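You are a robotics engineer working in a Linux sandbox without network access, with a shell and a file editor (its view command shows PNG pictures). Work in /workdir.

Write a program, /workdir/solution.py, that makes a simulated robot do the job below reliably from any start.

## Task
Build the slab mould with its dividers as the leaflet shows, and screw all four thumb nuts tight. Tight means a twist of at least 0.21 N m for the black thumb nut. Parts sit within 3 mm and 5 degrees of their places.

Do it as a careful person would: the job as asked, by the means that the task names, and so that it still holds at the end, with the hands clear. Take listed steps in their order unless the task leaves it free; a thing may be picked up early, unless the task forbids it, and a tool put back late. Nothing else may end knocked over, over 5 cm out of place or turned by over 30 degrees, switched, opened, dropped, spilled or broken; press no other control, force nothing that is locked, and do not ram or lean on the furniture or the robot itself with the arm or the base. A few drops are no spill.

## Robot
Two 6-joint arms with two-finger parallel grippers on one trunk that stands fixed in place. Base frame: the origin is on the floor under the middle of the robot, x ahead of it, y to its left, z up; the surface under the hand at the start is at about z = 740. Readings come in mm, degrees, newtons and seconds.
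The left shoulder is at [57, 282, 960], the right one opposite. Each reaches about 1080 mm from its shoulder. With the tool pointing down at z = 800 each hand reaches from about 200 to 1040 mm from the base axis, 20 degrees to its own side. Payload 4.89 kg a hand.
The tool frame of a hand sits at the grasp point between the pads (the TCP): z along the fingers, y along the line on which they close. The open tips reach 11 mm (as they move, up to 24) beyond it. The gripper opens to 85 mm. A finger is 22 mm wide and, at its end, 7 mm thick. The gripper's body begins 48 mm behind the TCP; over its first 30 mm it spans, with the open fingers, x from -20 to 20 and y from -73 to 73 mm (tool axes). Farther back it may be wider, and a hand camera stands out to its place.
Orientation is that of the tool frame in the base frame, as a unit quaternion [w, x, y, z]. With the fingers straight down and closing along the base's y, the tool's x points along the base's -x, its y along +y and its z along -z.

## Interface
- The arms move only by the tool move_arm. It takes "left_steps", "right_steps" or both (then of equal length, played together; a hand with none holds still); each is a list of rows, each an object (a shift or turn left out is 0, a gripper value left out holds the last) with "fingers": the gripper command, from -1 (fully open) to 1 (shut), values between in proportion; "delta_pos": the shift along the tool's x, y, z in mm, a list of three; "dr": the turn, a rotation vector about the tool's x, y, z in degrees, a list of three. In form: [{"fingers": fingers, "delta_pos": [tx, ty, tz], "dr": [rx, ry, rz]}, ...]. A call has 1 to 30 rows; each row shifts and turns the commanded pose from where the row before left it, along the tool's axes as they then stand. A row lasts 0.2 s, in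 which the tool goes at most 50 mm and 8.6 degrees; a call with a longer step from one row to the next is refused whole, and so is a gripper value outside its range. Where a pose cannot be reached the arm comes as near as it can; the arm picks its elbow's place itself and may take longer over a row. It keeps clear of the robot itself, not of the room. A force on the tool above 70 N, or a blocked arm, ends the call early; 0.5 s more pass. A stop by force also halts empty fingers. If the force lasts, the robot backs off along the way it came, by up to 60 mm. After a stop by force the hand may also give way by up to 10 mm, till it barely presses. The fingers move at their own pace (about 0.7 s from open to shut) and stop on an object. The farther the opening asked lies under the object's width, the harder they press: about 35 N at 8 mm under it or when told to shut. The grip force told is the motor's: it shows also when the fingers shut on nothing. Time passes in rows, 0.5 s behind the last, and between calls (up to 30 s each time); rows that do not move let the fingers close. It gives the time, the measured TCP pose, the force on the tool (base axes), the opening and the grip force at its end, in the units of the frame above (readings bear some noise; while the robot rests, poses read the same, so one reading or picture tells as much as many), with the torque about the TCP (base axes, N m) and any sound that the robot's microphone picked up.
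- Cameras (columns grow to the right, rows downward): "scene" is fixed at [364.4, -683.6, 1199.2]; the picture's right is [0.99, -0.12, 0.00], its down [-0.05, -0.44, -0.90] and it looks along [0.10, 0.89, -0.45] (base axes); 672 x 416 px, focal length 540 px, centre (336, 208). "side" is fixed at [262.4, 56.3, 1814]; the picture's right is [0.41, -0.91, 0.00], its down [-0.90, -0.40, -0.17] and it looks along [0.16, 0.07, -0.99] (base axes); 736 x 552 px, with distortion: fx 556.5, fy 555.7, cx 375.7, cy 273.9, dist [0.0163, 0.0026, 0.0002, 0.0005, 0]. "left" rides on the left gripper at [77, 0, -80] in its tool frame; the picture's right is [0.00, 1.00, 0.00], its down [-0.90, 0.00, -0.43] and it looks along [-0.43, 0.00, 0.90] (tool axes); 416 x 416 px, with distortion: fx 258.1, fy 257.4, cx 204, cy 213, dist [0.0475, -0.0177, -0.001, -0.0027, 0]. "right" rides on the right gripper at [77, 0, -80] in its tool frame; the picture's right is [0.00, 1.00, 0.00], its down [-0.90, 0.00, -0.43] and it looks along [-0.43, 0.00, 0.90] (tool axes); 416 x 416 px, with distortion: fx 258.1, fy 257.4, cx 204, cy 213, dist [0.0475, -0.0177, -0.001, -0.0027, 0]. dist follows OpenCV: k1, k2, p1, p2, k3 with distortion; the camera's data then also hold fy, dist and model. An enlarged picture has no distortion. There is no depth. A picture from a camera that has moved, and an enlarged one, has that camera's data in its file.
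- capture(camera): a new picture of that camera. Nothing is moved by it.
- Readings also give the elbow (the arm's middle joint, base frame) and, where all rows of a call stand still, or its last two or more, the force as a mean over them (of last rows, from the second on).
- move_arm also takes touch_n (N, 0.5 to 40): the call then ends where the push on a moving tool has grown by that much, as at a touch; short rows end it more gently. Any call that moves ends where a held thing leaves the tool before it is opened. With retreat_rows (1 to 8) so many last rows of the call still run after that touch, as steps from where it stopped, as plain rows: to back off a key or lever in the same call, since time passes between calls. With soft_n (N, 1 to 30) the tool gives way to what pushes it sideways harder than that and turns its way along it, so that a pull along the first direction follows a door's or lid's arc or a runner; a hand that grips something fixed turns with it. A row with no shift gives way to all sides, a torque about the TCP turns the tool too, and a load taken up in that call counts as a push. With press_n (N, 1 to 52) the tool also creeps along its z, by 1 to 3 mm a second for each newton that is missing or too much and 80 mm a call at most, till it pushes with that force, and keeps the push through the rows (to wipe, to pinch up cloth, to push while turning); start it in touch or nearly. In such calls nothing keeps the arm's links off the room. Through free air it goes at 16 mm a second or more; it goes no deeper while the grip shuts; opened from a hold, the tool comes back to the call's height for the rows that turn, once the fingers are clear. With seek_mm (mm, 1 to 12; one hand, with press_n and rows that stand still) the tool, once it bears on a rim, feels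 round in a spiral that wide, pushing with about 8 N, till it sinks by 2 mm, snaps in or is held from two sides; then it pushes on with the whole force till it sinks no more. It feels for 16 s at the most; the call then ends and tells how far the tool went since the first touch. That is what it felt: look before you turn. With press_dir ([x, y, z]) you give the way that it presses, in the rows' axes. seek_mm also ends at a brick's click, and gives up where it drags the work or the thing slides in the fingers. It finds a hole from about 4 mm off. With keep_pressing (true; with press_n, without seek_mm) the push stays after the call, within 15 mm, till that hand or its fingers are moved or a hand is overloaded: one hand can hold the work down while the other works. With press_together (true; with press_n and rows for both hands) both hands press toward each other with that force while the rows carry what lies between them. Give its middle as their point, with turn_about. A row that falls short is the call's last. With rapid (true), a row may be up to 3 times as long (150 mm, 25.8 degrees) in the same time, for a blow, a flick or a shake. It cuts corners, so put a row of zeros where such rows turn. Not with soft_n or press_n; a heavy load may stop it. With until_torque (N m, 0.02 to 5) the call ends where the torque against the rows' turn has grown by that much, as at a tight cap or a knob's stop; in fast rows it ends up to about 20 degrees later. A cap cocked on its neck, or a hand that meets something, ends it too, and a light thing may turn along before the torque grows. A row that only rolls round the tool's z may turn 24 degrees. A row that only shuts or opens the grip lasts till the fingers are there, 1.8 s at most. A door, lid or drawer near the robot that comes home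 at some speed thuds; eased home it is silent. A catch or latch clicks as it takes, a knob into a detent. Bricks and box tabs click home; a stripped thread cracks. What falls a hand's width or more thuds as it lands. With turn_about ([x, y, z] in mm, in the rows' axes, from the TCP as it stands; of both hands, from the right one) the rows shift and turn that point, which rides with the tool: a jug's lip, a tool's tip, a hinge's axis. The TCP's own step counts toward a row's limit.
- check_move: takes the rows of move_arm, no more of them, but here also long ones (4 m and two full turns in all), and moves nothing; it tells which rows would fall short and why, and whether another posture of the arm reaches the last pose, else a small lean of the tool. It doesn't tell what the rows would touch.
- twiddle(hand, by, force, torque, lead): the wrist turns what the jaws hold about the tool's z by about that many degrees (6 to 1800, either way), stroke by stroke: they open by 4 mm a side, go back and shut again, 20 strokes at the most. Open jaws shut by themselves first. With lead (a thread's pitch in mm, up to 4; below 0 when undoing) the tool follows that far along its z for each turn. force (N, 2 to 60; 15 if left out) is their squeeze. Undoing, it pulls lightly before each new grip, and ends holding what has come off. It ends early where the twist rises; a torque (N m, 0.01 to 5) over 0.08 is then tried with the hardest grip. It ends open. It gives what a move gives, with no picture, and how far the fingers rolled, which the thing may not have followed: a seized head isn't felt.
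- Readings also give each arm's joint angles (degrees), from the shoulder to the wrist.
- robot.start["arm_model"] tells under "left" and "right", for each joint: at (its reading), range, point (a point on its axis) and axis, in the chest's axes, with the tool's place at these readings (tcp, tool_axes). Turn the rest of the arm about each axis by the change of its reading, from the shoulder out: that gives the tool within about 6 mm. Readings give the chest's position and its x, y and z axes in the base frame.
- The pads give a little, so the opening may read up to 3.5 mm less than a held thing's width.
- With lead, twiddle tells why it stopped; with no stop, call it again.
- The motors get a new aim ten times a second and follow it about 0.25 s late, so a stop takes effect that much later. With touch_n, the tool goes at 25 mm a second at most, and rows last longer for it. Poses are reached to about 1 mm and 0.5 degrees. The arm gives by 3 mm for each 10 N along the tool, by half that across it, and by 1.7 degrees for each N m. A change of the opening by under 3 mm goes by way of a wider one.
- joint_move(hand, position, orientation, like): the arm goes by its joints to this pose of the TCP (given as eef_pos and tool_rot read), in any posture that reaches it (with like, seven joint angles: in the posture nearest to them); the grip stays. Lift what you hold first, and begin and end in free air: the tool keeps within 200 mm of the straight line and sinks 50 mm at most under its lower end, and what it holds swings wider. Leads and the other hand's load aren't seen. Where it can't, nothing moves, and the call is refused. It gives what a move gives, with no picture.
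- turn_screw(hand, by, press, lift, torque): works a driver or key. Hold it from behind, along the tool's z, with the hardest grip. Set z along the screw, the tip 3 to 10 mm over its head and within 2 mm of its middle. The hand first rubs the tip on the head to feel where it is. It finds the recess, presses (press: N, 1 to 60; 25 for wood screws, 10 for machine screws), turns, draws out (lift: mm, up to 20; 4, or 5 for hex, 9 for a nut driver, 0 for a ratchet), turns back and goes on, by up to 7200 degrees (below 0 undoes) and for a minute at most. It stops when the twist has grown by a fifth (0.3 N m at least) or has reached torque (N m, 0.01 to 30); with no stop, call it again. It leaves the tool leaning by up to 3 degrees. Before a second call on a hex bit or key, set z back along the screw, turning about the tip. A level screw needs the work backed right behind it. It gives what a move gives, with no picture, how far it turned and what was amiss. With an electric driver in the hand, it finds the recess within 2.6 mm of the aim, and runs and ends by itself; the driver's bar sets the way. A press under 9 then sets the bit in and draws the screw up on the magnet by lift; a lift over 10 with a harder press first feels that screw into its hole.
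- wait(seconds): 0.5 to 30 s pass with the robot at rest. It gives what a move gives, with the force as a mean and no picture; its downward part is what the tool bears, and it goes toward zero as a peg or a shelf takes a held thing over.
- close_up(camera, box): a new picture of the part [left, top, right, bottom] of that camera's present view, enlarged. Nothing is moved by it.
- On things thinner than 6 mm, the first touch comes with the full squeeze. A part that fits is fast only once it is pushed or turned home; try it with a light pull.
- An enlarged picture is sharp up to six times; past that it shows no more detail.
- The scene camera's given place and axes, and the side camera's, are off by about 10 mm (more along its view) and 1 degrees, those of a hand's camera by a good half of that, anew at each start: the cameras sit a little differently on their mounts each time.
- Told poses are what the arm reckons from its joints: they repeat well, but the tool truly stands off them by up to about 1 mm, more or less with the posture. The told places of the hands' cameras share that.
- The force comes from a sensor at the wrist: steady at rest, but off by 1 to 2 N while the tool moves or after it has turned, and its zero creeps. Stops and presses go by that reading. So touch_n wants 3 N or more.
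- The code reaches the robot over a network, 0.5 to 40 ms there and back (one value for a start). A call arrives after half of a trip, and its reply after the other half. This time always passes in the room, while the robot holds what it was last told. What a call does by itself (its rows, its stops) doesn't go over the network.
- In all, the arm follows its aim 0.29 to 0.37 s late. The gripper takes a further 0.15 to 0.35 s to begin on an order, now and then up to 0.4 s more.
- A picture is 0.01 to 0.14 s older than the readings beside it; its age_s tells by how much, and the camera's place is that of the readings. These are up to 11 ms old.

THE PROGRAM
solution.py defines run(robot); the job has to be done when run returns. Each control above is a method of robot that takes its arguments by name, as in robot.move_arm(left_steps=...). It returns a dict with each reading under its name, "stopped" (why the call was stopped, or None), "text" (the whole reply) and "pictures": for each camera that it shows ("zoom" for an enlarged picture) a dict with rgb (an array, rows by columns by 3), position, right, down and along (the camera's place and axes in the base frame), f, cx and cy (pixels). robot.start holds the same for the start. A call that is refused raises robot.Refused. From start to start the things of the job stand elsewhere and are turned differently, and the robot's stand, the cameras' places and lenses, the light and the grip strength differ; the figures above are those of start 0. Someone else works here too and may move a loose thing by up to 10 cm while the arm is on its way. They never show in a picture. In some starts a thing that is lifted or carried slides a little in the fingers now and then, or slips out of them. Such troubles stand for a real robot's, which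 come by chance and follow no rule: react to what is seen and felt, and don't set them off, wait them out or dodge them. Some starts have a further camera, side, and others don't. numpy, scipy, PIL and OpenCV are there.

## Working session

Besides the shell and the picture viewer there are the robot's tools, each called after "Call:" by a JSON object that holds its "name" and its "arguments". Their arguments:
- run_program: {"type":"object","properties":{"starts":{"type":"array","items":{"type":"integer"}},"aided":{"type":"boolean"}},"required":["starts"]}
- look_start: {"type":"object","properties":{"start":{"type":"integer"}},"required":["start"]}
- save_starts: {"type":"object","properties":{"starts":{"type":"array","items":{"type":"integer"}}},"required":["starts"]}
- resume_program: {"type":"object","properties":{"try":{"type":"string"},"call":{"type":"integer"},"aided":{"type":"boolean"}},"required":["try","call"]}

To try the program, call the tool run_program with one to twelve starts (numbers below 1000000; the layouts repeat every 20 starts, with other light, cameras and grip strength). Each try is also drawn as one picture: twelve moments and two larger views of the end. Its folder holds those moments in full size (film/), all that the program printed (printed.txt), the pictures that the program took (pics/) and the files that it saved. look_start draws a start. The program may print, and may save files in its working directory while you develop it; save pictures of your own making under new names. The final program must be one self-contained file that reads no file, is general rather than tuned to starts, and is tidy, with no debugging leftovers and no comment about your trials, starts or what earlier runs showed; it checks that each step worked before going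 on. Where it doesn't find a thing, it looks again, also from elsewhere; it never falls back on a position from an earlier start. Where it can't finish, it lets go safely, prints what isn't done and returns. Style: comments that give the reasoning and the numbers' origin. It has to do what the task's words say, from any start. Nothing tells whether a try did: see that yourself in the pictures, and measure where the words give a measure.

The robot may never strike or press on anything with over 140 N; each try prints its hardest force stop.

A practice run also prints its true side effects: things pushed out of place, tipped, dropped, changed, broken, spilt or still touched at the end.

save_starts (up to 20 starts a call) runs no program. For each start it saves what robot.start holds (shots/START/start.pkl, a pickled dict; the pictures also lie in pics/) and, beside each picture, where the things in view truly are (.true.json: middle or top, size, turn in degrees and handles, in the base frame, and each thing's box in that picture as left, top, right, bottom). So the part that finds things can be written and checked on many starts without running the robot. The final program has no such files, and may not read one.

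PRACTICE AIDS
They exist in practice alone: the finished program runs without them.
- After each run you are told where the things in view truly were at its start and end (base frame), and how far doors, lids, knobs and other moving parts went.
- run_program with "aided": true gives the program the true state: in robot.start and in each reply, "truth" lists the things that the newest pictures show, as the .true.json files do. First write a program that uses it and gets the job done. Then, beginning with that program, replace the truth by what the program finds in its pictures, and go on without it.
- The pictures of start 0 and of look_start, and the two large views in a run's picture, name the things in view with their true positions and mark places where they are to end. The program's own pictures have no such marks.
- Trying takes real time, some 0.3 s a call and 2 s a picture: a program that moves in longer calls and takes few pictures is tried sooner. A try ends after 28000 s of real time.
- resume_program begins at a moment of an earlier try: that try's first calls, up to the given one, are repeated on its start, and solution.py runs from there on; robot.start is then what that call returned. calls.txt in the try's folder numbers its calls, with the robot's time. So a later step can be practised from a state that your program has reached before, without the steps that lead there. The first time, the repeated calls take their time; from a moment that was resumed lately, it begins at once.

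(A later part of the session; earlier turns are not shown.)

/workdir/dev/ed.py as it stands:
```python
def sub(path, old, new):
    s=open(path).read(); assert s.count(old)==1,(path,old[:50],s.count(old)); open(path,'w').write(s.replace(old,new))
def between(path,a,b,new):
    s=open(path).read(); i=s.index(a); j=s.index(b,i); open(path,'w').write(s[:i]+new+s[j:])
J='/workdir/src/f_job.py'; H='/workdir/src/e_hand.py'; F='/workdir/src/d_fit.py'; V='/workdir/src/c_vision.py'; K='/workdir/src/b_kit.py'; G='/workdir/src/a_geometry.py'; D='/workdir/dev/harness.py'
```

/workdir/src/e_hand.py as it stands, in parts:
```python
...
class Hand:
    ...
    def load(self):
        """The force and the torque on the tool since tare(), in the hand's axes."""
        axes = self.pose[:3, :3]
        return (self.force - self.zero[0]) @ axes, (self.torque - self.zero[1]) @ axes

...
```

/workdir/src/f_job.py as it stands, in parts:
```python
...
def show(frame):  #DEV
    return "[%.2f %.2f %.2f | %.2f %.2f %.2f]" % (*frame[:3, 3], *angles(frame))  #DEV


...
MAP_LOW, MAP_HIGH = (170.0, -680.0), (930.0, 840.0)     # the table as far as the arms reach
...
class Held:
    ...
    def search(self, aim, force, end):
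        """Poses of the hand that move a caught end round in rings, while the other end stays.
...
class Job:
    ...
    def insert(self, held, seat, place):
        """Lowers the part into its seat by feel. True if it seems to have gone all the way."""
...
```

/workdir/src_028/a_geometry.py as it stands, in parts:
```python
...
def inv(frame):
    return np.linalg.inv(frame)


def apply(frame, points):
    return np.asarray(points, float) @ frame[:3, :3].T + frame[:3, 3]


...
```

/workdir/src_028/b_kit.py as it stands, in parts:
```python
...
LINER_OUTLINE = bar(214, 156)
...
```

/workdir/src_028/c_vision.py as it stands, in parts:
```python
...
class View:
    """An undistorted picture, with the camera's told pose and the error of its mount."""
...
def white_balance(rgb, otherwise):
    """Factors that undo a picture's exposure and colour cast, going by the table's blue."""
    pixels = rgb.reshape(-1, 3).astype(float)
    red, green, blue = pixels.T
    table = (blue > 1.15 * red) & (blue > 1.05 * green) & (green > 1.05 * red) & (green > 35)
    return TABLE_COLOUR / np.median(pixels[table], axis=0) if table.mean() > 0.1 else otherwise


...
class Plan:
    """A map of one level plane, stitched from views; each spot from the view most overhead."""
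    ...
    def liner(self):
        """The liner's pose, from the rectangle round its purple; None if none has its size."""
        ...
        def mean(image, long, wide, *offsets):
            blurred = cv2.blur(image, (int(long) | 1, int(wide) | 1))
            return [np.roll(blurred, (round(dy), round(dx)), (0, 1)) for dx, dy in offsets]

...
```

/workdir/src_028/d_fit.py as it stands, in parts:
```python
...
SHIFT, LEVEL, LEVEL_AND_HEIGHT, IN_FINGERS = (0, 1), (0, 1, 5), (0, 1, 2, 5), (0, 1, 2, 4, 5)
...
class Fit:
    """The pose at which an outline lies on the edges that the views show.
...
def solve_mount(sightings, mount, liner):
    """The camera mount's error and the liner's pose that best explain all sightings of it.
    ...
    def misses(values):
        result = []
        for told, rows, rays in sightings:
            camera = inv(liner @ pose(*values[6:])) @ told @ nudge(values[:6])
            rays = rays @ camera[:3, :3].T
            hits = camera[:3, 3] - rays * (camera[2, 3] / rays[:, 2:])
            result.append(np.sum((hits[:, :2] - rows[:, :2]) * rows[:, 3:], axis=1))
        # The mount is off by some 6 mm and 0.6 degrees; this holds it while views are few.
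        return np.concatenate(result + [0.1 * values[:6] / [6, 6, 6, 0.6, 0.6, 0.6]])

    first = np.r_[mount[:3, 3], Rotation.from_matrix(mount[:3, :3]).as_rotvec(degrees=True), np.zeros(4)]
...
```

```bash
cd /workdir && grep -h "^calib" runs/028*/log.txt runs/024*/log.txt | cut -c1-120; grep -n "neither\|guesses batten\|TRUE new\|inspect batten" runs/028_start30/log.txt | cut -c1-220 | tail -30
```

```text
calib [-0.24 -3.67 14.34 | -0.04 0.41 -0.09] [633.82 90.57 756.91 | 81.14 0.00 0.00] 0.041
calib [-6.84 -1.53 8.41 | 0.45 0.45 -0.01] [634.23 90.85 758.47 | 81.22 0.00 0.00] 0.088
calib [0.61 2.47 -5.56 | 0.17 0.56 -0.14] [471.77 130.28 756.96 | 96.67 0.00 0.00] 0.109
calib [-0.17 -1.47 7.17 | -0.37 -0.06 -0.18] [470.90 130.87 758.40 | 96.76 0.00 0.00] 0.086
calib [2.89 2.98 0.38 | -0.17 0.12 -0.49] [590.15 180.49 756.52 | 94.69 0.00 0.00] 0.096
calib [10.05 -0.01 5.31 | 0.35 -0.20 0.28] [589.26 181.59 758.10 | 94.72 0.00 0.00] 0.056
calib [1.49 -2.11 13.82 | -0.29 0.22 0.93] [522.04 96.70 757.20 | 89.03 0.00 0.00] 0.095
calib [3.53 0.53 0.29 | 0.13 -0.21 0.03] [521.99 96.75 757.73 | 89.08 0.00 0.00] 0.090
calib [-1.97 0.23 8.07 | -0.10 0.21 -0.77] [509.88 137.92 757.12 | 87.26 0.00 0.00] 0.092
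calib [-3.85 -1.25 9.11 | 0.12 -0.18 -0.10] [509.79 137.63 758.28 | 87.27 0.00 0.00] 0.059
calib [50.78 2.18 -4.16 | 0.09 -0.36 -0.07] [503.59 46.32 756.13 | 81.65 0.00 0.00] 0.120
calib [-2.06 -3.81 1.31 | -0.90 0.21 0.03] [497.67 -2.01 757.84 | 81.67 0.00 0.00] 0.064
calib [4.81 0.48 11.93 | 0.58 0.13 -0.40] [614.05 119.49 756.67 | 93.51 0.00 0.00] 0.084
calib [7.03 -4.29 -13.31 | -0.01 0.41 0.02] [614.15 119.21 757.83 | 93.48 0.00 0.00] 0.100
calib [1.43 1.36 -0.32 | 0.36 0.72 -0.46] [596.09 69.19 756.94 | 87.22 0.00 0.00] 0.058
calib [0.98 7.97 -0.06 | 0.42 0.47 0.18] [595.67 68.16 757.43 | 87.12 0.00 0.00] 0.097
calib [-1.62 -1.89 0.36 | 0.26 0.11 0.03] [534.57 29.90 757.65 | 82.90 0.00 0.00] 0.121
calib [-2.54 -2.21 -10.28 | -0.06 0.32 -0.15] [534.09 29.17 757.44 | 82.84 0.00 0.00] 0.101
calib [-2.74 3.42 -0.29 | -0.02 0.19 -0.32] [512.29 66.31 757.28 | 90.25 0.00 0.00] 0.079
calib [1.13 -3.93 6.99 | 0.72 0.30 0.27] [511.64 65.09 758.07 | 90.20 0.00 0.00] 0.066
calib [1.17 -1.30 1.78 | -0.28 0.23 -0.50] [476.63 135.81 757.21 | 90.67 0.00 0.00] 0.094
calib [2.28 -7.11 -12.53 | -0.53 -0.12 -0.02] [477.78 135.24 757.72 | 90.71 0.00 0.00] 0.123
calib [-2.85 -1.48 11.87 | 0.93 0.19 0.66] [481.45 146.68 757.23 | 94.98 0.00 0.00] 0.065
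calib [-0.28 -7.48 -4.40 | -0.42 -0.04 -0.40] [481.04 146.71 758.25 | 95.06 0.00 0.00] 0.119
calib [-0.29 3.89 4.09 | -0.44 0.42 0.05] [525.90 164.61 757.13 | 88.77 0.00 0.00] 0.072
calib [0.39 -2.17 -3.88 | -0.10 -0.60 0.26] [526.17 164.55 758.61 | 88.73 0.00 0.00] 0.087
calib [-0.36 -3.50 14.51 | -0.01 0.43 -0.07] [633.91 90.53 756.83 | 81.13 0.00 0.00] 0.074
calib [-6.39 -1.50 8.55 | 0.53 0.37 0.00] [634.24 90.79 758.29 | 81.13 0.00 0.00] 0.071
calib [1.74 6.11 -4.72 | -0.16 -0.63 0.41] [533.88 30.60 756.44 | 82.93 0.00 0.00] 0.080
calib [7.42 -7.28 5.98 | -0.26 -0.23 0.20] [533.01 30.54 757.55 | 82.93 0.00 0.00] 0.089
calib [0.75 3.01 -5.34 | 0.07 0.55 -0.07] [471.91 130.33 756.80 | 96.77 0.00 0.00] 0.106
calib [-0.44 -1.89 7.09 | -0.41 -0.01 -0.22] [470.87 130.90 758.24 | 96.81 0.00 0.00] 0.073
calib [2.72 2.92 0.57 | -0.06 0.11 -0.48] [590.18 180.48 756.29 | 94.57 0.00 0.00] 0.108
calib [9.88 -0.15 5.32 | 0.37 -0.19 0.28] [589.19 181.54 758.03 | 94.71 0.00 0.00] 0.065
calib [-0.95 3.36 0.89 | 0.25 0.17 -0.15] [558.07 74.06 756.61 | 95.45 0.00 0.00] 0.083
calib [-4.04 -1.33 -16.55 | 0.55 0.39 -0.12] [557.17 73.18 757.88 | 95.42 0.00 0.00] 0.126
calib [1.45 -2.11 13.85 | -0.27 0.23 0.93] [522.06 96.71 757.15 | 89.01 0.00 0.00] 0.097
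calib [3.88 0.48 0.28 | 0.14 -0.27 0.02] [522.00 96.76 757.75 | 89.06 0.00 0.00] 0.089
calib [2.73 2.75 -8.94 | -0.29 -0.46 0.34] [475.67 135.45 756.27 | 90.65 0.00 0.00] 0.102
calib [-7.16 -7.69 4.32 | -0.17 -0.31 0.29] [476.43 134.69 757.81 | 90.68 0.00 0.00] 0.127
calib [0.75 3.70 -7.92 | -0.50 -0.31 -0.04] [555.49 23.67 757.88 | 85.50 0.00 0.00] 0.109
calib [4.46 -2.75 3.21 | 0.59 -0.03 0.03] [554.26 23.45 757.15 | 85.43 0.00 0.00] 0.155
calib [-1.63 0.70 8.09 | -0.13 0.16 -0.68] [509.83 137.86 757.07 | 87.27 0.00 0.00] 0.118
calib [-3.80 -0.74 9.09 | 0.11 -0.19 -0.02] [509.66 137.66 758.44 | 87.27 0.00 0.00] 0.086
calib [-1.60 3.84 3.57 | 0.08 0.04 -0.02] [480.34 146.28 757.05 | 95.02 0.00 0.00] 0.073
calib [1.90 -0.12 -16.28 | 0.12 -0.08 -0.02] [481.07 146.40 758.93 | 95.03 0.00 0.00] 0.079
calib [1.62 1.06 -4.48 | 0.15 -0.32 -0.15] [496.25 -1.86 756.11 | 81.59 0.00 0.00] 0.129
calib [-2.13 -3.94 1.18 | -0.83 0.19 0.01] [497.57 -2.08 757.89 | 81.60 0.00 0.00] 0.090
483:!! failure: neither hand finds a way to take the batten
485:inspect batten [680.00 -100.00 753.52 | 90.00 0.00 0.00] -> [679.50 -99.00 753.52 | 90.00 0.00 0.00] [0.5, -0.31]
488:guesses batten [(0.6, 324.0, 366.0, 755.0), (0.57, 680.0, -100.0, 755.0), (0.49, 572.0, -100.0, 755.0), (0.41, 648.0, -90.0, 755.0)]
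489:inspect batten [324.00 366.00 753.52 | 88.00 0.00 0.00] -> [323.50 362.50 753.52 | 84.00 0.00 0.00] [0.49]
491:!! failure: neither hand finds a way to take the batten
494:inspect batten [680.00 -100.00 753.52 | 90.00 0.00 0.00] -> [679.50 -100.50 753.52 | 90.00 0.00 0.00] [0.49, -0.33]
498:guesses batten [(0.61, 324.0, 366.0, 755.0), (0.56, 680.0, -100.0, 755.0), (0.51, 572.0, -100.0, 755.0), (0.44, 648.0, -100.0, 755.0)]
499:inspect batten [324.00 366.00 753.52 | 88.00 0.00 0.00] -> [323.50 362.50 753.52 | 84.00 0.00 0.00] [0.48]
501:!! failure: neither hand finds a way to take the batten
504:inspect batten [680.00 -100.00 753.52 | 90.00 0.00 0.00] -> [679.50 -100.50 753.52 | 90.00 0.00 0.00] [0.51, -0.34]
506:guesses batten [(0.59, 326.0, 370.0, 755.0), (0.57, 680.0, -100.0, 755.0), (0.49, 572.0, -100.0, 755.0), (0.44, 648.0, -98.0, 755.0)]
508:inspect batten [326.00 370.00 753.52 | 90.00 0.00 0.00] -> [322.50 372.50 753.52 | 78.00 0.00 0.00] [0.4]
509:inspect batten [322.50 372.50 753.52 | 78.00 0.00 0.00] -> [325.00 364.50 753.52 | 84.00 0.00 0.00] [0.51]
511:!! failure: neither hand finds a way to take the batten
513:inspect batten [680.00 -100.00 753.52 | 90.00 0.00 0.00] -> [679.50 -100.50 753.52 | 90.00 0.00 0.00] [0.53, -0.33]
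517:guesses batten [(0.62, 324.0, 366.0, 755.0), (0.56, 678.0, -100.0, 755.0), (0.46, 572.0, -100.0, 755.0), (0.36, 646.0, -98.0, 755.0)]
518:inspect batten [324.00 366.00 753.52 | 88.00 0.00 0.00] -> [320.50 364.00 753.52 | 78.00 0.00 0.00] [0.48]
519:inspect batten [320.50 364.00 753.52 | 78.00 0.00 0.00] -> [324.50 362.00 753.52 | 84.00 0.00 0.00] [0.54]
521:!! failure: neither hand finds a way to take the batten
523:inspect batten [678.00 -100.00 753.52 | 88.00 0.00 0.00] -> [680.50 -102.00 753.52 | 90.00 0.00 0.00] [0.41, 0.19, -0.36]
525:guesses batten [(0.62, 680.0, -98.0, 755.0), (0.6, 326.0, 368.0, 755.0), (0.48, 572.0, -100.0, 755.0), (0.44, 648.0, -98.0, 755.0)]
526:inspect batten [680.00 -98.00 753.52 | 90.00 0.00 0.00] -> [679.50 -100.00 753.52 | 90.00 0.00 0.00] [0.51, -0.33]
529:inspect batten [326.00 368.00 753.52 | 90.00 0.00 0.00] -> [321.00 376.50 753.52 | 78.00 0.00 0.00] [0.37]
530:inspect batten [321.00 376.50 753.52 | 78.00 0.00 0.00] -> [323.50 362.50 753.52 | 84.00 0.00 0.00] [0.46]
532:!! failure: neither hand finds a way to take the batten
535:guesses batten [(0.63, 680.0, -100.0, 755.0), (0.62, 326.0, 370.0, 755.0), (0.5, 572.0, -100.0, 755.0), (0.44, 648.0, -98.0, 755.0)]
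537:inspect batten [680.00 -100.00 753.52 | 90.00 0.00 0.00] -> [681.00 -100.50 753.52 | 90.00 0.00 0.00] [0.49, -0.33]
539:inspect batten [326.00 370.00 753.52 | 90.00 0.00 0.00] -> [321.00 375.50 753.52 | 78.00 0.00 0.00] [0.38]
540:inspect batten [321.00 375.50 753.52 | 78.00 0.00 0.00] -> [323.50 363.00 753.52 | 84.00 0.00 0.00] [0.47]
542:!! failure: neither hand finds a way to take the batten
```

```bash
cd /workdir && cat > dev/t_calib.py <<'E'
import sys,glob,json,re
sys.path.insert(0,'/workdir/dev')
src=''.join(open('/workdir/src/'+f).read() for f in ('a_geometry.py','b_kit.py','c_vision.py','d_fit.py','e_hand.py','f_job.py'))
exec(src)
from PIL import Image
def pics(run):
    for p in sorted(glob.glob(run+'/pics/*_zoom.png'),key=lambda p:int(re.search(r'(\d+)_zoom',p).group(1))):
        d=json.load(open(p[:-3]+'json')); d['rgb']=np.array(Image.open(p).convert('RGB')); d['path']=p; yield d
if __name__=='__main__':
    it=pics(sys.argv[1]); p=next(it); g=white_balance(p['rgb'],np.ones(3)); mount=np.eye(4)
    v=View(p,mount,g); guess=Plan([v],757,MAP_LOW,MAP_HIGH,2.0).liner()
    mould=Fit([v],guess,LINER_OUTLINE,"liner",LEVEL,search=8,reach=5).pose
    S=[]
    for k in range(10):
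        p=next(it); g=white_balance(p['rgb'],g)
        rough=Fit([View(p,mount,g)],mould,LINER_OUTLINE,"liner",LEVEL_AND_HEIGHT,search=12,reach=7)
        views=[View(next(it),mount,g) for _ in range(4)]
        fit=Fit(views,rough.pose,LINER_OUTLINE,"liner",range(6),reach=3)
        for view,rows,spots in fit.matches: S.append((view.told,rows,apply(inv(view.camera),spots)))
        print(k,p['path'][-12:],'rough',show(inv(mould)@rough.pose),'%.2f %.2f'%(rough.along,rough.across),'fit',show(inv(rough.pose)@fit.pose),'%.2f %.2f'%(fit.along,fit.across),[len(r) for _,r,_ in fit.matches])
        mount,mould,miss=solve_mount(S,mount,mould)
        print('    ',show(mount),show(mould),round(miss,3))
E
python3 dev/t_calib.py runs/028_start39
```

```text
0 006_zoom.png rough [-0.67 -0.34 -5.67 | 0.01 0.00 0.00] 1.00 1.00 fit [-0.21 0.10 0.06 | 0.01 -0.25 0.27] 1.00 1.00 [80, 66, 81, 66]
     [-0.01 0.00 0.03 | -0.11 -0.22 -0.27] [498.03 -3.41 751.84 | 81.87 0.00 0.00] 0.011
1 012_zoom.png rough [-0.14 0.44 -0.41 | 0.01 0.00 0.00] 1.00 1.00 fit [-0.19 0.14 0.01 | -0.00 -0.06 -0.04] 1.00 1.00 [47, 36, 47, 35]
     [28.92 22.01 27.80 | 0.31 -0.47 -0.19] [532.65 19.94 735.84 | 81.40 0.00 0.00] 0.019
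2 019_zoom.png rough [0.47 -4.87 12.27 | -0.04 0.00 0.00] 1.00 1.00 fit [-0.17 0.07 -0.04 | 0.05 -0.11 0.02] 1.00 0.99 [65, 39, 65, 37]
     [47.79 1.46 -3.48 | -0.13 -0.28 -0.19] [503.72 43.62 755.36 | 81.88 0.00 0.00] 0.052
3 025_zoom.png rough [-6.21 0.30 -0.12 | -0.04 0.00 0.00] 0.87 0.50 fit [-0.08 -0.39 -0.02 | 0.04 0.01 0.11] 0.74 0.53 [36, 32, 46, 25]
     [45.98 11.86 -4.27 | -0.21 -0.39 -0.14] [511.89 39.66 760.94 | 81.96 0.00 0.00] 0.143
4 032_zoom.png rough [11.73 -16.30 1.67 | -0.01 0.00 0.00] 0.35 0.08 fit [-0.43 -1.10 0.17 | -0.95 -0.19 -1.32] 0.25 0.06 [0, 0, 6, 23]
     [47.72 11.40 -4.46 | -0.37 -0.39 -0.07] [510.91 41.24 761.04 | 82.13 0.00 0.00] 0.263
5 038_zoom.png rough [11.26 -6.17 0.27 | 0.06 0.00 0.00] 0.39 0.08 fit [0.41 -0.00 -0.26 | 0.11 0.46 0.31] 0.36 0.00 [1, 0, 11, 39]
     [53.49 6.34 -5.34 | -0.63 -0.28 0.10] [505.80 48.21 758.86 | 82.39 0.00 0.00] 0.211
6 045_zoom.png rough [0.11 -2.59 -0.78 | 0.02 0.00 0.00] 1.00 1.00 fit [-0.03 -0.04 0.15 | -0.02 0.11 0.34] 1.00 1.00 [71, 49, 56, 48]
     [52.35 3.78 -4.27 | 0.15 -0.41 -0.05] [505.05 47.51 756.90 | 81.58 0.00 0.00] 0.139
7 051_zoom.png rough [0.18 -0.36 -0.54 | -0.00 0.00 0.00] 1.00 1.00 fit [-0.02 -0.03 0.15 | 0.01 0.03 0.17] 1.00 1.00 [56, 49, 67, 50]
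     [51.67 3.09 -4.12 | 0.08 -0.36 -0.08] [504.62 47.10 756.45 | 81.66 0.00 0.00] 0.107
8 058_zoom.png rough [-1.92 16.40 0.70 | 0.07 0.00 0.00] 0.39 0.19 fit [0.09 0.32 0.07 | 0.14 -0.47 0.15] 0.23 0.05 [0, 7, 30, 1]
     [50.76 2.36 -4.15 | 0.09 -0.36 -0.06] [503.72 46.33 756.18 | 81.66 0.00 0.00] 0.113
9 064_zoom.png rough [-1.61 12.12 4.46 | 0.07 0.00 0.00] 0.35 0.08 fit [-0.30 -1.70 -0.66 | 0.02 -1.52 0.13] 0.30 0.09 [0, 10, 21, 0]
     [50.78 2.18 -4.16 | 0.09 -0.36 -0.07] [503.59 46.32 756.13 | 81.65 0.00 0.00] 0.12
```

```bash
cd /workdir && python3 - <<'E'
import sys; sys.path.insert(0,'dev')
from ed import *
sub(F,'''        # The mount is off by some 6 mm and 0.6 degrees; this holds it while views are few.
        return np.concatenate(result + [0.1 * values[:6] / [6, 6, 6, 0.6, 0.6, 0.6]])
''','''        # The mount is off by some 6 mm and 0.6 degrees. While views are few, this keeps the arm's
        # own small errors, which all the points of a view share, from being put down to it.
        return np.concatenate(result + [0.2 * values[:6] / [6, 6, 6, 0.6, 0.6, 0.6]] * 100)
''')
E
python3 dev/t_calib.py runs/028_start39 | cut -c1-150; for s in 22 41 33 58; do python3 dev/t_calib.py runs/028_start$s | grep '^   ' | awk '{printf "%s %s %s; ", $1,$2,$3}'; echo; grep -m1 ^calib runs/028_start$s/log.txt; done
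```

```text
0 006_zoom.png rough [-0.67 -0.34 -5.67 | 0.01 0.00 0.00] 1.00 1.00 fit [-0.21 0.10 0.06 | 0.01 -0.25 0.27] 1.00 1.00 [80, 66, 81, 66]
     [-0.00 0.00 0.00 | -0.06 -0.13 -0.17] [497.40 -2.54 751.62 | 81.85 0.00 0.00] 0.021
1 012_zoom.png rough [-0.42 0.14 -0.29 | 0.01 0.00 0.00] 1.00 1.00 fit [-0.28 0.10 0.05 | 0.01 -0.17 0.06] 1.00 1.00 [47, 36, 47, 35]
     [0.14 -0.03 0.09 | -0.03 -0.31 -0.07] [496.58 -3.63 751.19 | 81.77 0.00 0.00] 0.023
2 019_zoom.png rough [0.25 -1.69 0.34 | -0.01 0.00 0.00] 1.00 1.00 fit [-0.05 0.11 0.10 | -0.01 0.03 0.14] 1.00 0.99 [65, 39, 65, 37]
     [0.39 1.67 -4.05 | -0.11 -0.27 -0.08] [496.48 -3.18 755.66 | 81.86 0.00 0.00] 0.049
3 025_zoom.png rough [-0.16 -0.56 0.24 | 0.01 0.00 0.00] 1.00 1.00 fit [-0.08 -0.07 0.03 | -0.01 0.02 0.21] 0.99 0.98 [28, 39, 43, 54]
     [1.42 2.33 -3.94 | -0.11 -0.28 -0.09] [497.28 -2.30 755.97 | 81.86 0.00 0.00] 0.053
4 032_zoom.png rough [0.74 0.25 0.19 | -0.01 0.00 0.00] 1.00 1.00 fit [-0.04 0.00 -0.02 | -0.07 0.04 0.04] 0.91 0.00 [30]
     [1.95 2.37 -4.17 | -0.19 -0.27 -0.07] [497.13 -1.85 756.17 | 81.95 0.00 0.00] 0.068
5 038_zoom.png rough [0.47 1.15 0.18 | -0.02 0.00 0.00] 1.00 1.00 fit [-0.17 -0.15 0.06 | 0.01 -0.00 0.17] 1.00 1.00 [20, 16, 74]
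     [2.08 2.24 -4.22 | -0.27 -0.29 -0.04] [496.83 -1.91 756.08 | 82.03 0.00 0.00] 0.075
6 045_zoom.png rough [-0.17 -1.01 -0.03 | 0.02 0.00 0.00] 1.00 1.00 fit [-0.03 0.00 0.14 | -0.01 0.04 0.19] 1.00 1.00 [71, 49, 56, 48]
     [2.04 1.76 -3.91 | 0.07 -0.35 -0.05] [496.58 -1.85 755.68 | 81.67 0.00 0.00] 0.089
7 051_zoom.png rough [0.15 0.02 -0.00 | -0.00 0.00 0.00] 1.00 1.00 fit [-0.02 -0.03 0.10 | 0.01 -0.01 0.17] 1.00 1.00 [56, 49, 67, 50]
     [2.06 1.84 -3.92 | 0.08 -0.35 -0.05] [496.63 -1.80 755.74 | 81.66 0.00 0.00] 0.077
8 058_zoom.png rough [-0.53 -0.18 -0.21 | -0.01 0.00 0.00] 1.00 1.00 fit [0.17 0.12 -0.04 | -0.00 -0.04 0.19] 0.97 1.00 [92, 25]
     [1.98 1.70 -3.94 | 0.09 -0.35 -0.05] [496.52 -1.88 755.70 | 81.66 0.00 0.00] 0.07
9 064_zoom.png rough [-0.32 -0.23 -0.16 | 0.01 0.00 0.00] 1.00 0.89 fit [0.04 0.00 -0.04 | 0.08 -0.07 0.07] 1.00 0.00 [56]
     [1.97 1.74 -3.95 | 0.09 -0.35 -0.05] [496.54 -1.86 755.71 | 81.66 0.00 0.00] 0.071
[-0.00 -0.00 -0.00; [0.01 -0.00 0.00; [0.04 -3.62 14.17; [0.04 -3.53 14.16; [-0.29 -3.62 14.36; [-0.30 -3.59 14.37; [-0.30 -3.61 14.44; [-0.29 -3.55 14.32; [-0.26 -3.68 14.31; [-0.22 -3.65 14.31; 
calib [-0.24 -3.67 14.34 | -0.04 0.41 -0.09] [633.82 90.57 756.91 | 81.14 0.00 0.00] 0.041
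[-0.00 0.00 -0.00; [0.00 -0.00 -0.00; [-0.09 1.31 11.64; [5.16 1.36 11.68; [4.79 0.88 11.89; [4.51 0.81 11.91; [4.57 0.80 11.89; [4.58 0.83 11.89; [4.65 0.58 11.89; [4.81 0.50 11.90; 
calib [4.81 0.48 11.93 | 0.58 0.13 -0.40] [614.05 119.49 756.67 | 93.51 0.00 0.00] 0.084
[-0.00 -0.00 -0.00; [-0.01 -0.01 0.01; [0.01 -2.67 13.48; [2.17 -1.78 13.49; [1.90 -1.81 13.66; [1.42 -1.78 13.69; [1.51 -1.76 13.59; [1.45 -1.92 13.75; [1.46 -1.96 13.77; [1.49 -2.13 13.77; 
calib [1.49 -2.11 13.82 | -0.29 0.22 0.93] [522.04 96.70 757.20 | 89.03 0.00 0.00] 0.095
[-0.00 -0.00 -0.00; [0.00 -0.00 0.00; [0.04 -1.63 12.09; [-2.45 -1.89 12.00; [-2.50 -1.49 12.03; [-2.82 -1.54 12.03; [-2.86 -1.50 11.98; [-2.91 -1.46 11.85; [-2.87 -1.58 11.84; [-2.83 -1.50 11.83; 
calib [-2.85 -1.48 11.87 | 0.93 0.19 0.66] [481.45 146.68 757.23 | 94.98 0.00 0.00] 0.065
```

```bash
cd /workdir && for f in runs/028_start*/log.txt; do echo "--- $f"; grep -n -B3 -A8 "slipped out" $f | grep -v "align\|saved\|missed by\|stud score\|guide\|fits" | cut -c1-190; done 2>/dev/null | head -120
```

```text
--- runs/028_start22/log.txt
16-  sight [-3.00 -0.02 -0.00 | 0.00 0.00 -0.00] 0.00 1.00 g -0.09 gap 19.9
17-  in hand [-0.20 -0.02 7.23 | 0.00 0.19 0.00]
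18:!! failure: the long wall has slipped out of the fingers
19-stopped: stopped in row 1 (left hand): the held thing left the tool; the commanded pose is now the measured one
20-!! failure: the left arm was stopped on its way: stopped in row 1 (left hand): the held thing left the tool; the commanded pose is now the measured one
22-guesses fallen long wall []
23-guesses long wall [(0.85, 712.0, 520.0, 786.0), (0.84, 696.0, 396.0, 786.0)]
24-inspect long wall [712.00 520.00 784.91 | 170.00 0.00 0.00] -> [711.50 519.50 784.91 | 170.00 0.00 0.00] [0.9, -0.52]
26-== near long wall left t 210.3 grip [0.00 0.00 -8.00 | 0.00 0.00 0.00]
--- runs/028_start27/log.txt
537-  sight [-0.91 -0.53 0.00 | 0.00 0.00 -0.00] 0.85 0.96 g -0.01 gap 29.2
538-  in hand [-0.63 -0.53 -11.74 | 0.00 -0.11 0.00]
539-stopped: stopped in row 9 (left hand): the held thing left the tool; the commanded pose is now the measured one
540:!! failure: the thumb nut has slipped out of the fingers
543-guesses thumb nut [(1.0, 326.0, -200.0, 759.0)]
544-inspect thumb nut [326.00 -200.00 759.40 | 0.00 0.00 0.00] -> [325.50 -197.50 759.40 | 0.00 0.00 0.00] [0.98]
546-== near right thumb nut right t 2123.8 grip [0.00 0.00 12.00 | 0.00 0.00 0.00]
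--- runs/028_start30/log.txt
52-  sight [-3.00 0.14 0.00 | 0.00 0.00 0.00] 0.00 1.00 g -0.05 gap 20.0
53-  in hand [-0.46 0.14 8.12 | 0.00 0.15 0.00]
54-stopped: stopped in row 9 (left hand): the held thing left the tool; the commanded pose is now the measured one
55:!! failure: the long wall has slipped out of the fingers
57-guesses fallen long wall []
58-guesses long wall [(0.9, 540.0, 480.0, 786.0)]
59-inspect long wall [540.00 480.00 784.52 | 164.00 0.00 0.00] -> [538.00 479.50 784.52 | 166.00 0.00 0.00] [0.91]
61-== near long wall left t 313.4 grip [0.00 0.00 -8.00 | 0.00 0.00 0.00]
--- runs/028_start33/log.txt
128-  sight [-0.59 0.22 0.00 | 0.00 0.00 -0.00] 1.00 0.90 g -0.04 gap 14.8
129-  in hand [-0.19 0.22 8.49 | 0.00 -0.22 0.00]
130-stopped: stopped in row 8 (left hand): the held thing left the tool; the commanded pose is now the measured one
131:!! failure: the short wall has slipped out of the fingers
134-guesses fallen short wall [(0.44, 524.0, 220.0, 756.0), (0.52, 524.0, 220.0, 776.0), (0.47, 524.0, 223.0, 804.0), (0.41, 521.0, 97.0, 804.0), (0.44, 524.0, 226.0, 832.0)]
135-inspect fallen short wall [524.00 220.00 775.73 | 0.00 0.00 0.00] -> [535.50 221.00 755.20 | 178.00 0.00 0.00] [0.37, 0.37]
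137-guesses short wall [(0.54, 518.0, 100.0, 785.0), (0.34, 364.0, 134.0, 785.0)]
138-inspect short wall [518.00 100.00 802.20 | 92.00 0.00 0.00] -> [522.00 96.50 802.20 | 90.00 0.00 0.00] [0.82, -0.39]
--- runs/028_start37/log.txt
--- runs/028_start39/log.txt
--- runs/028_start41/log.txt
18-  sight [-3.00 -0.02 0.00 | -0.00 0.00 0.00] 0.00 1.00 g -0.00 gap 19.9
19-  in hand [-0.61 0.02 7.67 | 180.00 0.21 0.00]
20-stopped: stopped in row 10 (left hand): the held thing left the tool; the commanded pose is now the measured one
21:!! failure: the long wall has slipped out of the fingers
24-!!TRUE new place long mould wall [511.0, 646.0, 750.0] yaw 177.0 tilt 90 call 176 t 182.8
25-guesses fallen long wall [(0.62, 509.0, 646.0, 761.0), (0.64, 509.0, 637.0, 781.0), (0.6, 521.0, 133.0, 781.0), (0.64, 509.0, 628.0, 809.0), (0.64, 518.0, 619.0, 837.0)]
26-inspect fallen long wall [509.00 628.00 808.83 | 178.00 0.00 0.00] -> [501.00 645.50 779.67 | 178.00 0.00 0.00] [0.28, 0.35, 0.34]
27-inspect fallen long wall [501.00 645.50 779.67 | 178.00 0.00 0.00] -> [499.00 648.00 779.67 | 176.00 0.00 0.00] [0.56, 0.63, 0.55]
29-  bare {(-1, -1): 0.7975308641975308, (-1, 1): 0.8666666666666667, (1, -1): 0.8049382716049382, (1, 1): 0.9012345679012346}
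--- runs/028_start44/log.txt
455-  sight [1.07 0.50 -0.00 | 0.00 0.00 -0.00] 1.00 0.98 g -0.04 gap 27.9
456-  in hand [0.00 -0.50 -13.15 | 180.00 0.01 0.00]
457-stopped: stopped in row 9 (left hand): the held thing left the tool; the commanded pose is now the measured one
458:!! failure: the batten has slipped out of the fingers
461-guesses batten [(0.89, 434.0, 120.0, 754.0), (0.54, 578.0, -208.0, 754.0), (0.41, 476.0, -212.0, 754.0)]
462-inspect batten [434.00 120.00 753.94 | 96.00 0.00 0.00] -> [435.00 122.50 753.94 | 98.00 0.00 0.00] [0.8]
464-== left batten left t 1482.8 grip [0.00 0.00 13.00 | 180.00 0.00 0.00]
--- runs/028_start46/log.txt
--- runs/028_start48/log.txt
--- runs/028_start54/log.txt
--- runs/028_start58/log.txt
```

```bash
cd /workdir && cat dev/stats.py; python3 dev/stats.py '028*' | cut -c1-200 | head -70
```

```text
import glob,re,sys
import numpy as np
num=lambda s:[float(x) for x in re.findall(r'-?\d+\.?\d*(?:e-?\d+)?',s)]
for d in sorted(glob.glob('/workdir/runs/'+sys.argv[1])):
    print('##',d.split('/')[-1])
    blocks=re.split(r'\n== ',open(d+'/log.txt').read())[1:]
    for b in blocks:
        L=b.split('\n'); name=L[0].split(' t ')[0]
        if len(sys.argv)>2 and not re.search(sys.argv[2],name): continue
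        if 'grip' not in L[0]: print('  ',name); continue
        s=[num(l) for l in L if l.startswith('  sight')]
        sign=-1 if abs(num(L[0].split('grip')[1])[3])>90 else 1
        seat=[num(l)[:4] for l in L if l.startswith('  seated')]
        pl=[num(l)[:4] for l in L if l.startswith('  placed')]
        downs=[l for l in L if l.startswith('  down')]
        if not seat and downs: seat=[num(downs[-1])[:4]]
        print('  %-28s t%5.0f'%(name,num(L[0].split(' t ')[1])[0]),'x:',' '.join('%5.2f'%(sign*k[0]) for k in s[:4]),'| n',len(downs),'srch',sum(l.startswith('  search') for l in L),'seat',seat[-1:] ,'placed',pl[-1:], 'SLID' if 'TRUE slid' in b else '', 'FAIL' if '!! fail' in b else '')
## 028_start22
  far long wall left           t  128 x: -1.00 -3.00 | n 0 srch 0 seat [] placed []  FAIL
  near long wall left          t  210 x: -1.27 -3.00 | n 35 srch 4 seat [[-0.28, 0.01, 3.3, 0.11]] placed [[-0.01]]  
  far long wall left           t  350 x: -1.08  3.00 | n 20 srch 1 seat [[0.44, 0.21, -0.26, 0.04]] placed [[-0.21]]  
  right short wall left        t  469 x: -0.39  0.18 | n 9 srch 0 seat [[0.48, -0.35, -0.8, -0.11]] placed [[-0.21]]  
  left short wall left         t  570 x: -0.57 -0.68 | n 9 srch 0 seat [[-0.37, 0.19, -0.8, 0.15]] placed [[-0.11]]  
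  far long divider right       t  658 x: -0.78  3.00 | n 10 srch 0 seat [[-0.08, -0.18, 0.8, -0.1]] placed [[-1.27]]  
  near long divider right      t  748 x: -0.97  3.00 | n 9 srch 0 seat [[-0.11, -0.18, 0.63, -0.05]] placed [[-1.37]]  
  short divider 1 right        t  845 x: -1.07 -0.83 | n 26 srch 0 seat [[-0.13, 0.01, 0.67, -0.07]] placed [[-1.27]]  
  short divider 2 right        t  947 x: -1.13 -0.49 | n 28 srch 0 seat [[-0.9, 1.5, 0.49, 0.16]] placed [[-1.27]]  
  short divider 3 right        t 1053 x: -1.11 -0.90 | n 25 srch 0 seat [[-0.46, 0.25, 0.58, -0.04]] placed [[-1.27]]  
  short divider 4 left         t 1161 x:  0.76 -0.73 | n 26 srch 0 seat [[-0.45, -0.34, -0.22, -0.11]] placed [[-0.11]]  
  right batten left            t 1266 x:  0.24  0.26 | n 16 srch 0 seat [[-0.42, 0.51, 3.11, 0.2]] placed [[-0.31]]  
  left batten left             t 1368 x: -0.13 -0.33 | n 15 srch 0 seat [[0.39, 0.17, -0.44, 0.23]] placed [[-0.21]]  
  far left thumb nut left      t 1473 x: -0.69 -0.52 | n 0 srch 0 seat [] placed []  
  near left thumb nut left     t 1690 x: -0.65 -0.91 | n 0 srch 0 seat [] placed []  
  far right thumb nut right    t 1912 x: -1.51 -1.85 | n 0 srch 0 seat [] placed []  
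  near right thumb nut right   t 2128 x: -1.66 -1.87 | n 0 srch 0 seat [] placed []  
## 028_start27
  far long wall left           t  124 x: -1.66  3.00 | n 34 srch 3 seat [[0.17, -0.71, -0.76, 0.09]] placed [[-0.26]]  
  near long wall left          t  257 x: -1.57 -3.00 | n 22 srch 2 seat [[0.49, 0.03, -0.65, -0.03]] placed [[0.14]]  
  left short wall left         t  375 x: -0.75 -0.60 | n 10 srch 0 seat [[0.74, -0.18, -0.31, 0.17]] placed [[0.04]]  
   flip
  right short wall left        t  494 x: -0.30 -0.07 | n 10 srch 0 seat [[0.26, -0.61, -0.43, 0.01]] placed [[-0.06]]  
  far long divider right       t  599 x: -0.60  3.00 | n 9 srch 0 seat [[-0.14, 0.67, 3.08, 0.12]] placed [[-1.5]]  
  near long divider right      t  690 x: -0.58  3.00 | n 9 srch 0 seat [[-0.39, 0.33, 0.8, 0.03]] placed [[-1.7]]  
  short divider 1 right        t  778 x: -0.63 -0.42 | n 25 srch 0 seat [[0.28, -0.24, 0.49, 0.12]] placed [[-1.5]]  
  short divider 2 right        t  879 x: -0.63 -0.72 | n 25 srch 0 seat [[0.25, -0.23, 6.91, -0.06]] placed [[-1.5]]  
  short divider 3 right        t  980 x: -0.95 -0.50 | n 25 srch 0 seat [[-0.4, -0.4, 0.64, -0.04]] placed [[-1.7]]  
  short divider 4 right        t 1077 x: -0.10 -0.44 | n 25 srch 0 seat [[-0.53, -0.06, 0.79, -0.01]] placed [[-1.6]]  
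  right batten right           t 1193 x:  0.10  0.25 | n 15 srch 0 seat [[0.16, 0.03, 0.63, 0.08]] placed [[-1.6]]  
  left batten right            t 1285 x:  0.03 -0.11 | n 16 srch 1 seat [[-0.9, 0.21, 0.97, 0.12]] placed [[-1.4]]  
  far left thumb nut left      t 1386 x: -0.82 -0.96 | n 0 srch 0 seat [] placed []  
  near left thumb nut left     t 1612 x: -0.86 -0.78 | n 0 srch 0 seat [] placed []  
  far right thumb nut left     t 1826 x: -0.62 -0.52 | n 0 srch 0 seat [] placed []  
  near right thumb nut left    t 2047 x: -0.88 -0.91 | n 0 srch 0 seat [] placed []  FAIL
  near right thumb nut right   t 2124 x: -1.47 -1.72 | n 0 srch 0 seat [] placed []  
## 028_start30
  far long wall left           t  127 x: -0.51 -3.00 | n 15 srch 0 seat [[0.31, 0.25, -0.66, -0.03]] placed [[-0.62]]  
  near long wall left          t  235 x: -0.81 -3.00 | n 0 srch 0 seat [] placed []  FAIL
  near long wall left          t  313 x: -0.42 -3.00 | n 30 srch 2 seat [[-0.57, 0.04, 3.42, -0.08]] placed [[-0.42]]  
  left short wall left         t  442 x: -0.16 -0.27 | n 10 srch 0 seat [[0.37, 0.02, -0.5, -0.06]] placed [[-0.32]]  
   flip
  right short wall left        t  572 x:  0.78 -0.01 | n 9 srch 0 seat [[0.57, -0.09, -0.99, 0.08]] placed [[-0.82]]  
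  far long divider right       t  672 x: -0.21 -3.00 | n 9 srch 0 seat [[-0.51, 0.25, 5.88, -0.05]] placed [[-1.0]]  
  near long divider right      t  765 x: -0.09 -3.00 | n 9 srch 0 seat [[-1.06, 0.19, 0.24, 0.03]] placed [[-1.0]]  
  short divider 1 right        t  859 x: -0.04  0.26 | n 27 srch 0 seat [[-0.17, 0.58, 25.63, -0.08]] placed [[-1.1]]  
  short divider 2 left         t  971 x: -0.29  0.21 | n 25 srch 0 seat [[-0.02, -0.43, 0.0, -0.06]] placed [[-0.62]]  
  short divider 3 left         t 1067 x: -0.34 -0.01 | n 25 srch 0 seat [[-0.41, 0.36, 6.31, 0.01]] placed [[-0.32]]  
  short divider 4 left         t 1171 x: -0.39  0.08 | n 27 srch 0 seat [[-0.15, -0.41, 23.9, 0.19]] placed [[-0.52]]  
  right batten left            t 1271 x: -2.08 | n 0 srch 0 seat [] placed []  FAIL
  right batten left            t 1306 x:  0.52 -0.13 | n 19 srch 1 seat [[0.62, 0.59, -0.81, -0.45]] placed [[-0.52]]  FAIL
## 028_start33
  far long wall left           t  132 x: -0.07 -3.00 | n 19 srch 1 seat [[-1.19, 0.18, 5.89, -0.01]] placed [[-0.4]]  
  near long wall left          t  247 x: -0.24  3.00 | n 16 srch 0 seat [[-0.09, -0.08, -0.56, -0.03]] placed [[-0.3]]  
  left short wall left         t  356 x:  0.17  0.39 | n 9 srch 0 seat [[-0.37, 0.15, -0.31, -0.02]] placed [[-0.2]]  
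   flip
  right short wall left        t  488 x: -0.17 -0.59 | n 0 srch 0 seat [] placed []  FAIL
  right short wall left        t  606 x:  0.51 -0.14 | n 23 srch 1 seat [[1.46, -0.8, 2.54, -0.14]] placed [[-0.1]]  
  far long divider right       t  732 x:  0.49 -3.00 | n 9 srch 0 seat [[-0.03, -0.3, 0.3, -0.01]] placed [[-0.73]]  
  near long divider right      t  824 x:  0.24 -3.00 | n 10 srch 0 seat [[0.06, -0.33, 0.49, 0.06]] placed [[-0.83]]  
  short divider 1 right        t  924 x:  0.24  0.54 | n 25 srch 0 seat [[0.51, 0.61, 0.6, 0.05]] placed [[-1.23]]  
  short divider 2 right        t 1027 x:  0.71  0.37 | n 25 srch 0 seat [[-0.36, 0.37, 4.87, -0.09]] placed [[-0.93]]  
  short divider 3 right        t 1128 x:  0.74  0.13 | n 25 srch 0 seat [[-0.02, 0.22, 0.16, 0.01]] placed [[-0.83]]  
  short divider 4 right        t 1226 x:  0.59  0.07 | n 26 srch 0 seat [[-0.1, 0.27, 11.56, -0.06]] placed [[-0.93]]  
  right batten right           t 1349 x:  0.25  0.62 | n 15 srch 0 seat [[0.07, 0.4, 0.51, -0.14]] placed [[-0.83]]  
  left batten left             t 1458 x: -0.31 -0.76 | n 15 srch 0 seat [[0.25, 0.02, -0.65, 0.12]] placed [[-0.4]]  
  far left thumb nut left      t 1557 x:  0.92  0.78 | n 0 srch 0 seat [] placed []  
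  near left thumb nut left     t 1772 x:  2.08 | n 0 srch 0 seat [] placed []  FAIL
  near left thumb nut left     t 1804 x:  0.54  0.69 | n 0 srch 0 seat [] placed []  Exception ignored on flushing sys.stdout:
BrokenPipeError: [Errno 32] Broken pipe
```

```bash
cd /workdir && python3 dev/stats.py '028_start54' 'divider' | cut -c1-200; awk '/== short divider 2/{c++} c==1' runs/028_start54/log.txt | cut -c1-150 | awk 'NR<45 || (NR%6==0 && NR<130)'
```

```text
## 028_start54
  far long divider right       t  771 x: -0.44  3.00 | n 9 srch 0 seat [[0.27, 0.48, 0.2, 0.15]] placed [[-1.62]]  
  near long divider right      t  866 x: -0.38  3.00 | n 10 srch 0 seat [[0.47, -0.11, 0.32, 0.13]] placed [[-1.72]]  
  short divider 1 right        t  966 x: -3.06 -2.62 | n 51 srch 1 seat [[-1.67, 0.72, 0.25, -0.66]] placed [[-1.62]]  
  short divider 2 right        t 1111 x: -3.54 -2.73 | n 131 srch 7 seat [[-2.58, 0.31, 42.85, -0.21]] placed []  FAIL
  short divider 2 right        t 1396 x: -3.27 -2.62 | n 60 srch 2 seat [[-3.29, 0.75, 0.04, 0.46]] placed [[-1.72]]  
  short divider 3 right        t 1552 x: -3.26 -1.98 | n 35 srch 2 seat [[-2.4, 0.56, 0.64, 0.09]] placed [[-1.82]]  
  short divider 4 right        t 1671 x: -3.46 -2.41 | n 34 srch 1 seat [[-1.99, -0.33, 0.11, -0.11]] placed [[-1.62]]  
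== short divider 2 right t 1111.3 grip [0.00 0.00 -4.00 | 180.00 0.00 0.00]
   stud score 0.66 contrast 1.00 spread 9.6
  guide off [-0.3 -0.   0. ]
   stud score 0.64 contrast 1.00 spread 10.3
  guide off [-0.3 -0.2  0. ]
  span -0.2 turn 0.0
  sight [3.54 0.68 -0.00 | -0.01 0.00 0.00] 1.00 0.99 g 0.03 gap 11.5
  align 2 0.26
  sight [2.73 -0.14 0.00 | -0.00 0.00 -0.00] 1.00 0.98 g 0.01 gap 4.1
  in hand [0.52 0.14 3.95 | 180.00 -0.45 0.00]
  align 3 0.29
  down [0.61 -0.42 93.53 | 0.14 -0.01 0.11] [0. 0. 0.] [0. 0. 0.]
  down [0.65 -0.22 71.63 | 0.14 -0.01 0.11] [-0.8  0.7  0.5] [-0.1  -0.11  0.01]
  down [0.53 -0.32 69.23 | 0.14 -0.01 0.11] [-1.5  0.3  0.5] [-0.05 -0.21  0.02]
  down [0.53 -0.32 69.33 | 0.14 -0.01 0.11] [-1.5  0.5  0.6] [-0.07 -0.21  0.03]
  search 1
  down [-0.27 -0.21 69.43 | 0.14 -0.01 0.11] [-0.7  0.6  0.5] [-0.08 -0.09  0.01]
  down [-0.49 -0.01 67.34 | 0.14 -0.01 0.11] [-0.8  0.9  1.1] [-0.12 -0.11  0.02]
  down [-0.39 -0.01 66.23 | 0.14 -0.01 0.11] [-1.5  0.8  0.8] [-0.11 -0.2   0.02]
  search 1
  down [-1.88 0.51 66.85 | 0.14 -0.01 0.11] [-1.3  1.4  0.8] [-0.19 -0.19  0.01]
  down [-1.79 0.40 66.85 | 0.14 -0.01 0.11] [-1.2  1.2  0.8] [-0.16 -0.16  0.01]
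  down [-0.99 0.20 66.64 | 0.14 -0.01 0.11] [-1.   1.5  0.4] [-0.21 -0.12  0.01]
  down [-1.79 0.40 66.35 | 0.14 -0.01 0.11] [-0.9  1.1  0.4] [-0.15 -0.12  0.01]
  down [-1.79 0.40 66.35 | 0.14 -0.01 0.11] [-0.9  1.1  0.6] [-0.15 -0.12  0.  ]
  down [-1.79 0.40 66.35 | 0.14 -0.01 0.11] [-0.9  1.1  0.3] [-0.15 -0.12  0.  ]
  down [-2.78 0.92 66.65 | 0.14 -0.01 0.11] [-1.1  0.8  0.5] [-0.12 -0.15  0.  ]
  down [-2.80 0.82 64.55 | 0.14 -0.01 0.11] [-0.7  0.9  0.5] [-0.12 -0.1   0.01]
  down [-2.71 0.92 62.45 | 0.14 -0.01 0.11] [-1.3  0.8  0.3] [-0.11 -0.18  0.02]
  down [-2.71 0.92 62.55 | 0.14 -0.01 0.11] [-1.1  0.8  0.5] [-0.12 -0.16  0.02]
  search 1
  down [-3.81 1.33 62.56 | 0.14 -0.01 0.11] [-1.4  1.   0.2] [-0.14 -0.2   0.01]
  down [-3.81 1.33 62.56 | 0.14 -0.01 0.11] [-1.2  0.9  0.3] [-0.12 -0.17  0.02]
  down [-3.71 1.33 62.36 | -0.44 0.11 0.11] [-1.1  0.9  0.4] [-0.13 -0.16  0.02]
  down [-2.92 0.72 62.15 | -0.44 0.11 0.11] [-1.1  1.3  0.3] [-0.18 -0.15  0.  ]
  down [-2.92 0.72 62.15 | -0.44 0.11 0.11] [-1.   1.3  0.5] [-0.18 -0.14  0.01]
  down [-3.30 2.12 62.16 | -0.44 0.11 0.11] [-0.6  1.3  0.6] [-0.19 -0.09  0.01]
  down [-3.30 2.12 62.16 | -0.44 0.11 0.11] [-0.8  1.   0.8] [-0.14 -0.11  0.01]
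  down [-3.41 2.22 61.06 | -0.44 0.11 0.11] [-0.4  1.3  0.9] [-0.18 -0.05  0.02]
  down [-3.33 2.02 58.86 | -0.44 0.11 0.11] [-0.6  0.9  1. ] [-0.13 -0.09  0.01]
  down [-3.35 2.02 56.86 | -0.44 0.11 0.11] [-1.6  1.   0.7] [-0.14 -0.22  0.03]
  down [-3.94 2.33 56.66 | -0.44 -0.01 -0.00] [-0.6  1.   0.2] [-0.18 -0.26  0.02]
  search 1
  down [-4.04 2.33 56.66 | -0.44 -0.01 -0.00] [-1.   1.3  0. ] [-0.2  -0.29  0.01]
  down [-3.35 2.42 56.26 | -0.44 0.11 0.11] [-1.5  0.9  0.2] [-0.13 -0.2   0.  ]
  down [-4.93 3.94 55.37 | 0.14 0.11 0.11] [-0.6  1.3  0.4] [-0.16 -0.21  0.01]
  down [-5.05 2.74 55.37 | -0.67 0.34 0.34] [-1.2  1.2  0.4] [-0.17 -0.17  0.02]
  down [-3.98 2.43 51.46 | -0.67 0.34 0.34] [-1.4  1.4  0.2] [-0.2  -0.2   0.03]
  down [-3.88 2.53 51.96 | -1.12 0.11 0.11] [-1.3  1.  -0.1] [-0.14 -0.19  0.01]
  down [-3.37 3.52 51.56 | -0.55 -0.01 0.11] [-1.3  1.   0. ] [-0.15 -0.18  0.01]
  down [-3.99 3.83 49.06 | -0.55 -0.01 0.11] [-1.4  1.5  0.6] [-0.22 -0.2   0.02]
  down [-3.30 2.32 49.66 | -1.01 0.11 -0.12] [-1.8  1.9  0. ] [-0.3  -0.16  0.01]
  down [-5.16 5.24 49.67 | -1.12 -0.01 -0.12] [0.2 1.5 0.8] [-0.21 -0.08  0.01]
  down [-4.39 5.93 45.57 | -1.01 0.11 -0.12] [-1.9  1.2  0.5] [-0.18 -0.29  0.01]
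  align 2 0.22
  down [0.38 -0.02 63.43 | 0.14 -0.12 -0.12] [ 0.5 -0.2 -0. ] [0.04 0.06 0.02]
  down [0.69 -0.23 51.43 | 0.14 -0.12 -0.12] [ 0.3 -0.6  0.4] [0.1  0.03 0.02]
  down [0.43 -0.62 45.03 | -0.21 -0.58 0.22] [0.4 1.4 3.1] [ 0.03 -0.23  0.07]
```

```bash
cd /workdir && cat > dev/t_force.py <<'E'
import glob,re,sys
import numpy as np
num=lambda s:[float(x) for x in re.findall(r'-?\d+\.?\d*(?:e-?\d+)?',s)]
R=[]
for f in sorted(glob.glob('/workdir/runs/028*/log.txt')):
    for b in re.split(r'\n== ',open(f).read())[1:]:
        L=b.split('\n'); name=L[0]
        led=67 if 'long wall' in name else 45 if 'short wall' in name or 'long div' in name else 62 if 'short div' in name else 22
        if 'TRUE slid' in b: continue
        D=[num(l) for l in L if l.startswith('  down')]
        for d in D[1:]:
            if len(d)==12 and d[2]>led+2.5: R.append(d[6:]+[int(f.split('start')[1][:2])])
R=np.array(R); print(len(R),'std',R.std(0).round(3),'mean',R.mean(0).round(3))
for a,b in((4,0),(3,1)):
    k=np.polyfit(R[:,b],R[:,a],1); r=R[:,a]-np.polyval(k,R[:,b]); print(k.round(4),r.std().round(4),np.percentile(np.abs(r),[50,90,99]).round(3))
for s in np.unique(R[:,6]):
    q=R[R[:,6]==s]; print(int(s),len(q),q[:,:3].std(0).round(2),np.abs(q[:,:3]).max(0),(q[:,4]-0.14*q[:,0]).std().round(3),(q[:,3]+0.14*q[:,1]).std().round(3),q[:,5].std().round(3))
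E
python3 dev/t_force.py
```

```text
529 std [ 0.447  0.516  0.478  0.073  0.064  0.014 11.662] mean [-6.6000e-02  5.7000e-02  1.9800e-01 -8.0000e-03 -9.0000e-03  5.0000e-03
  4.0665e+01]
[0.139  0.0004] 0.015 [0.01  0.024 0.044]
[-0.1374 -0.0003] 0.0157 [0.01  0.024 0.04 ]
22 58 [0.52 0.57 0.68] [1.4 1.6 1.7] 0.014 0.015 0.013
27 48 [0.28 0.37 0.32] [0.8 0.9 0.9] 0.015 0.015 0.014
30 44 [0.3  0.34 0.32] [0.9 0.7 0.8] 0.015 0.022 0.014
33 48 [0.37 0.26 0.28] [0.9 0.8 1. ] 0.017 0.018 0.016
37 50 [0.36 0.38 0.37] [1.3 1.  1. ] 0.012 0.013 0.012
44 50 [0.55 0.52 0.42] [1.4 1.3 1.1] 0.019 0.016 0.018
46 48 [0.32 0.42 0.39] [1.2 1.  1.3] 0.015 0.014 0.012
48 50 [0.38 0.42 0.4 ] [1.  1.1 1.1] 0.014 0.013 0.015
54 84 [0.63 0.69 0.59] [1.5 1.9 1.8] 0.01 0.012 0.011
58 49 [0.25 0.39 0.41] [0.5 1.  1.5] 0.018 0.015 0.016
```

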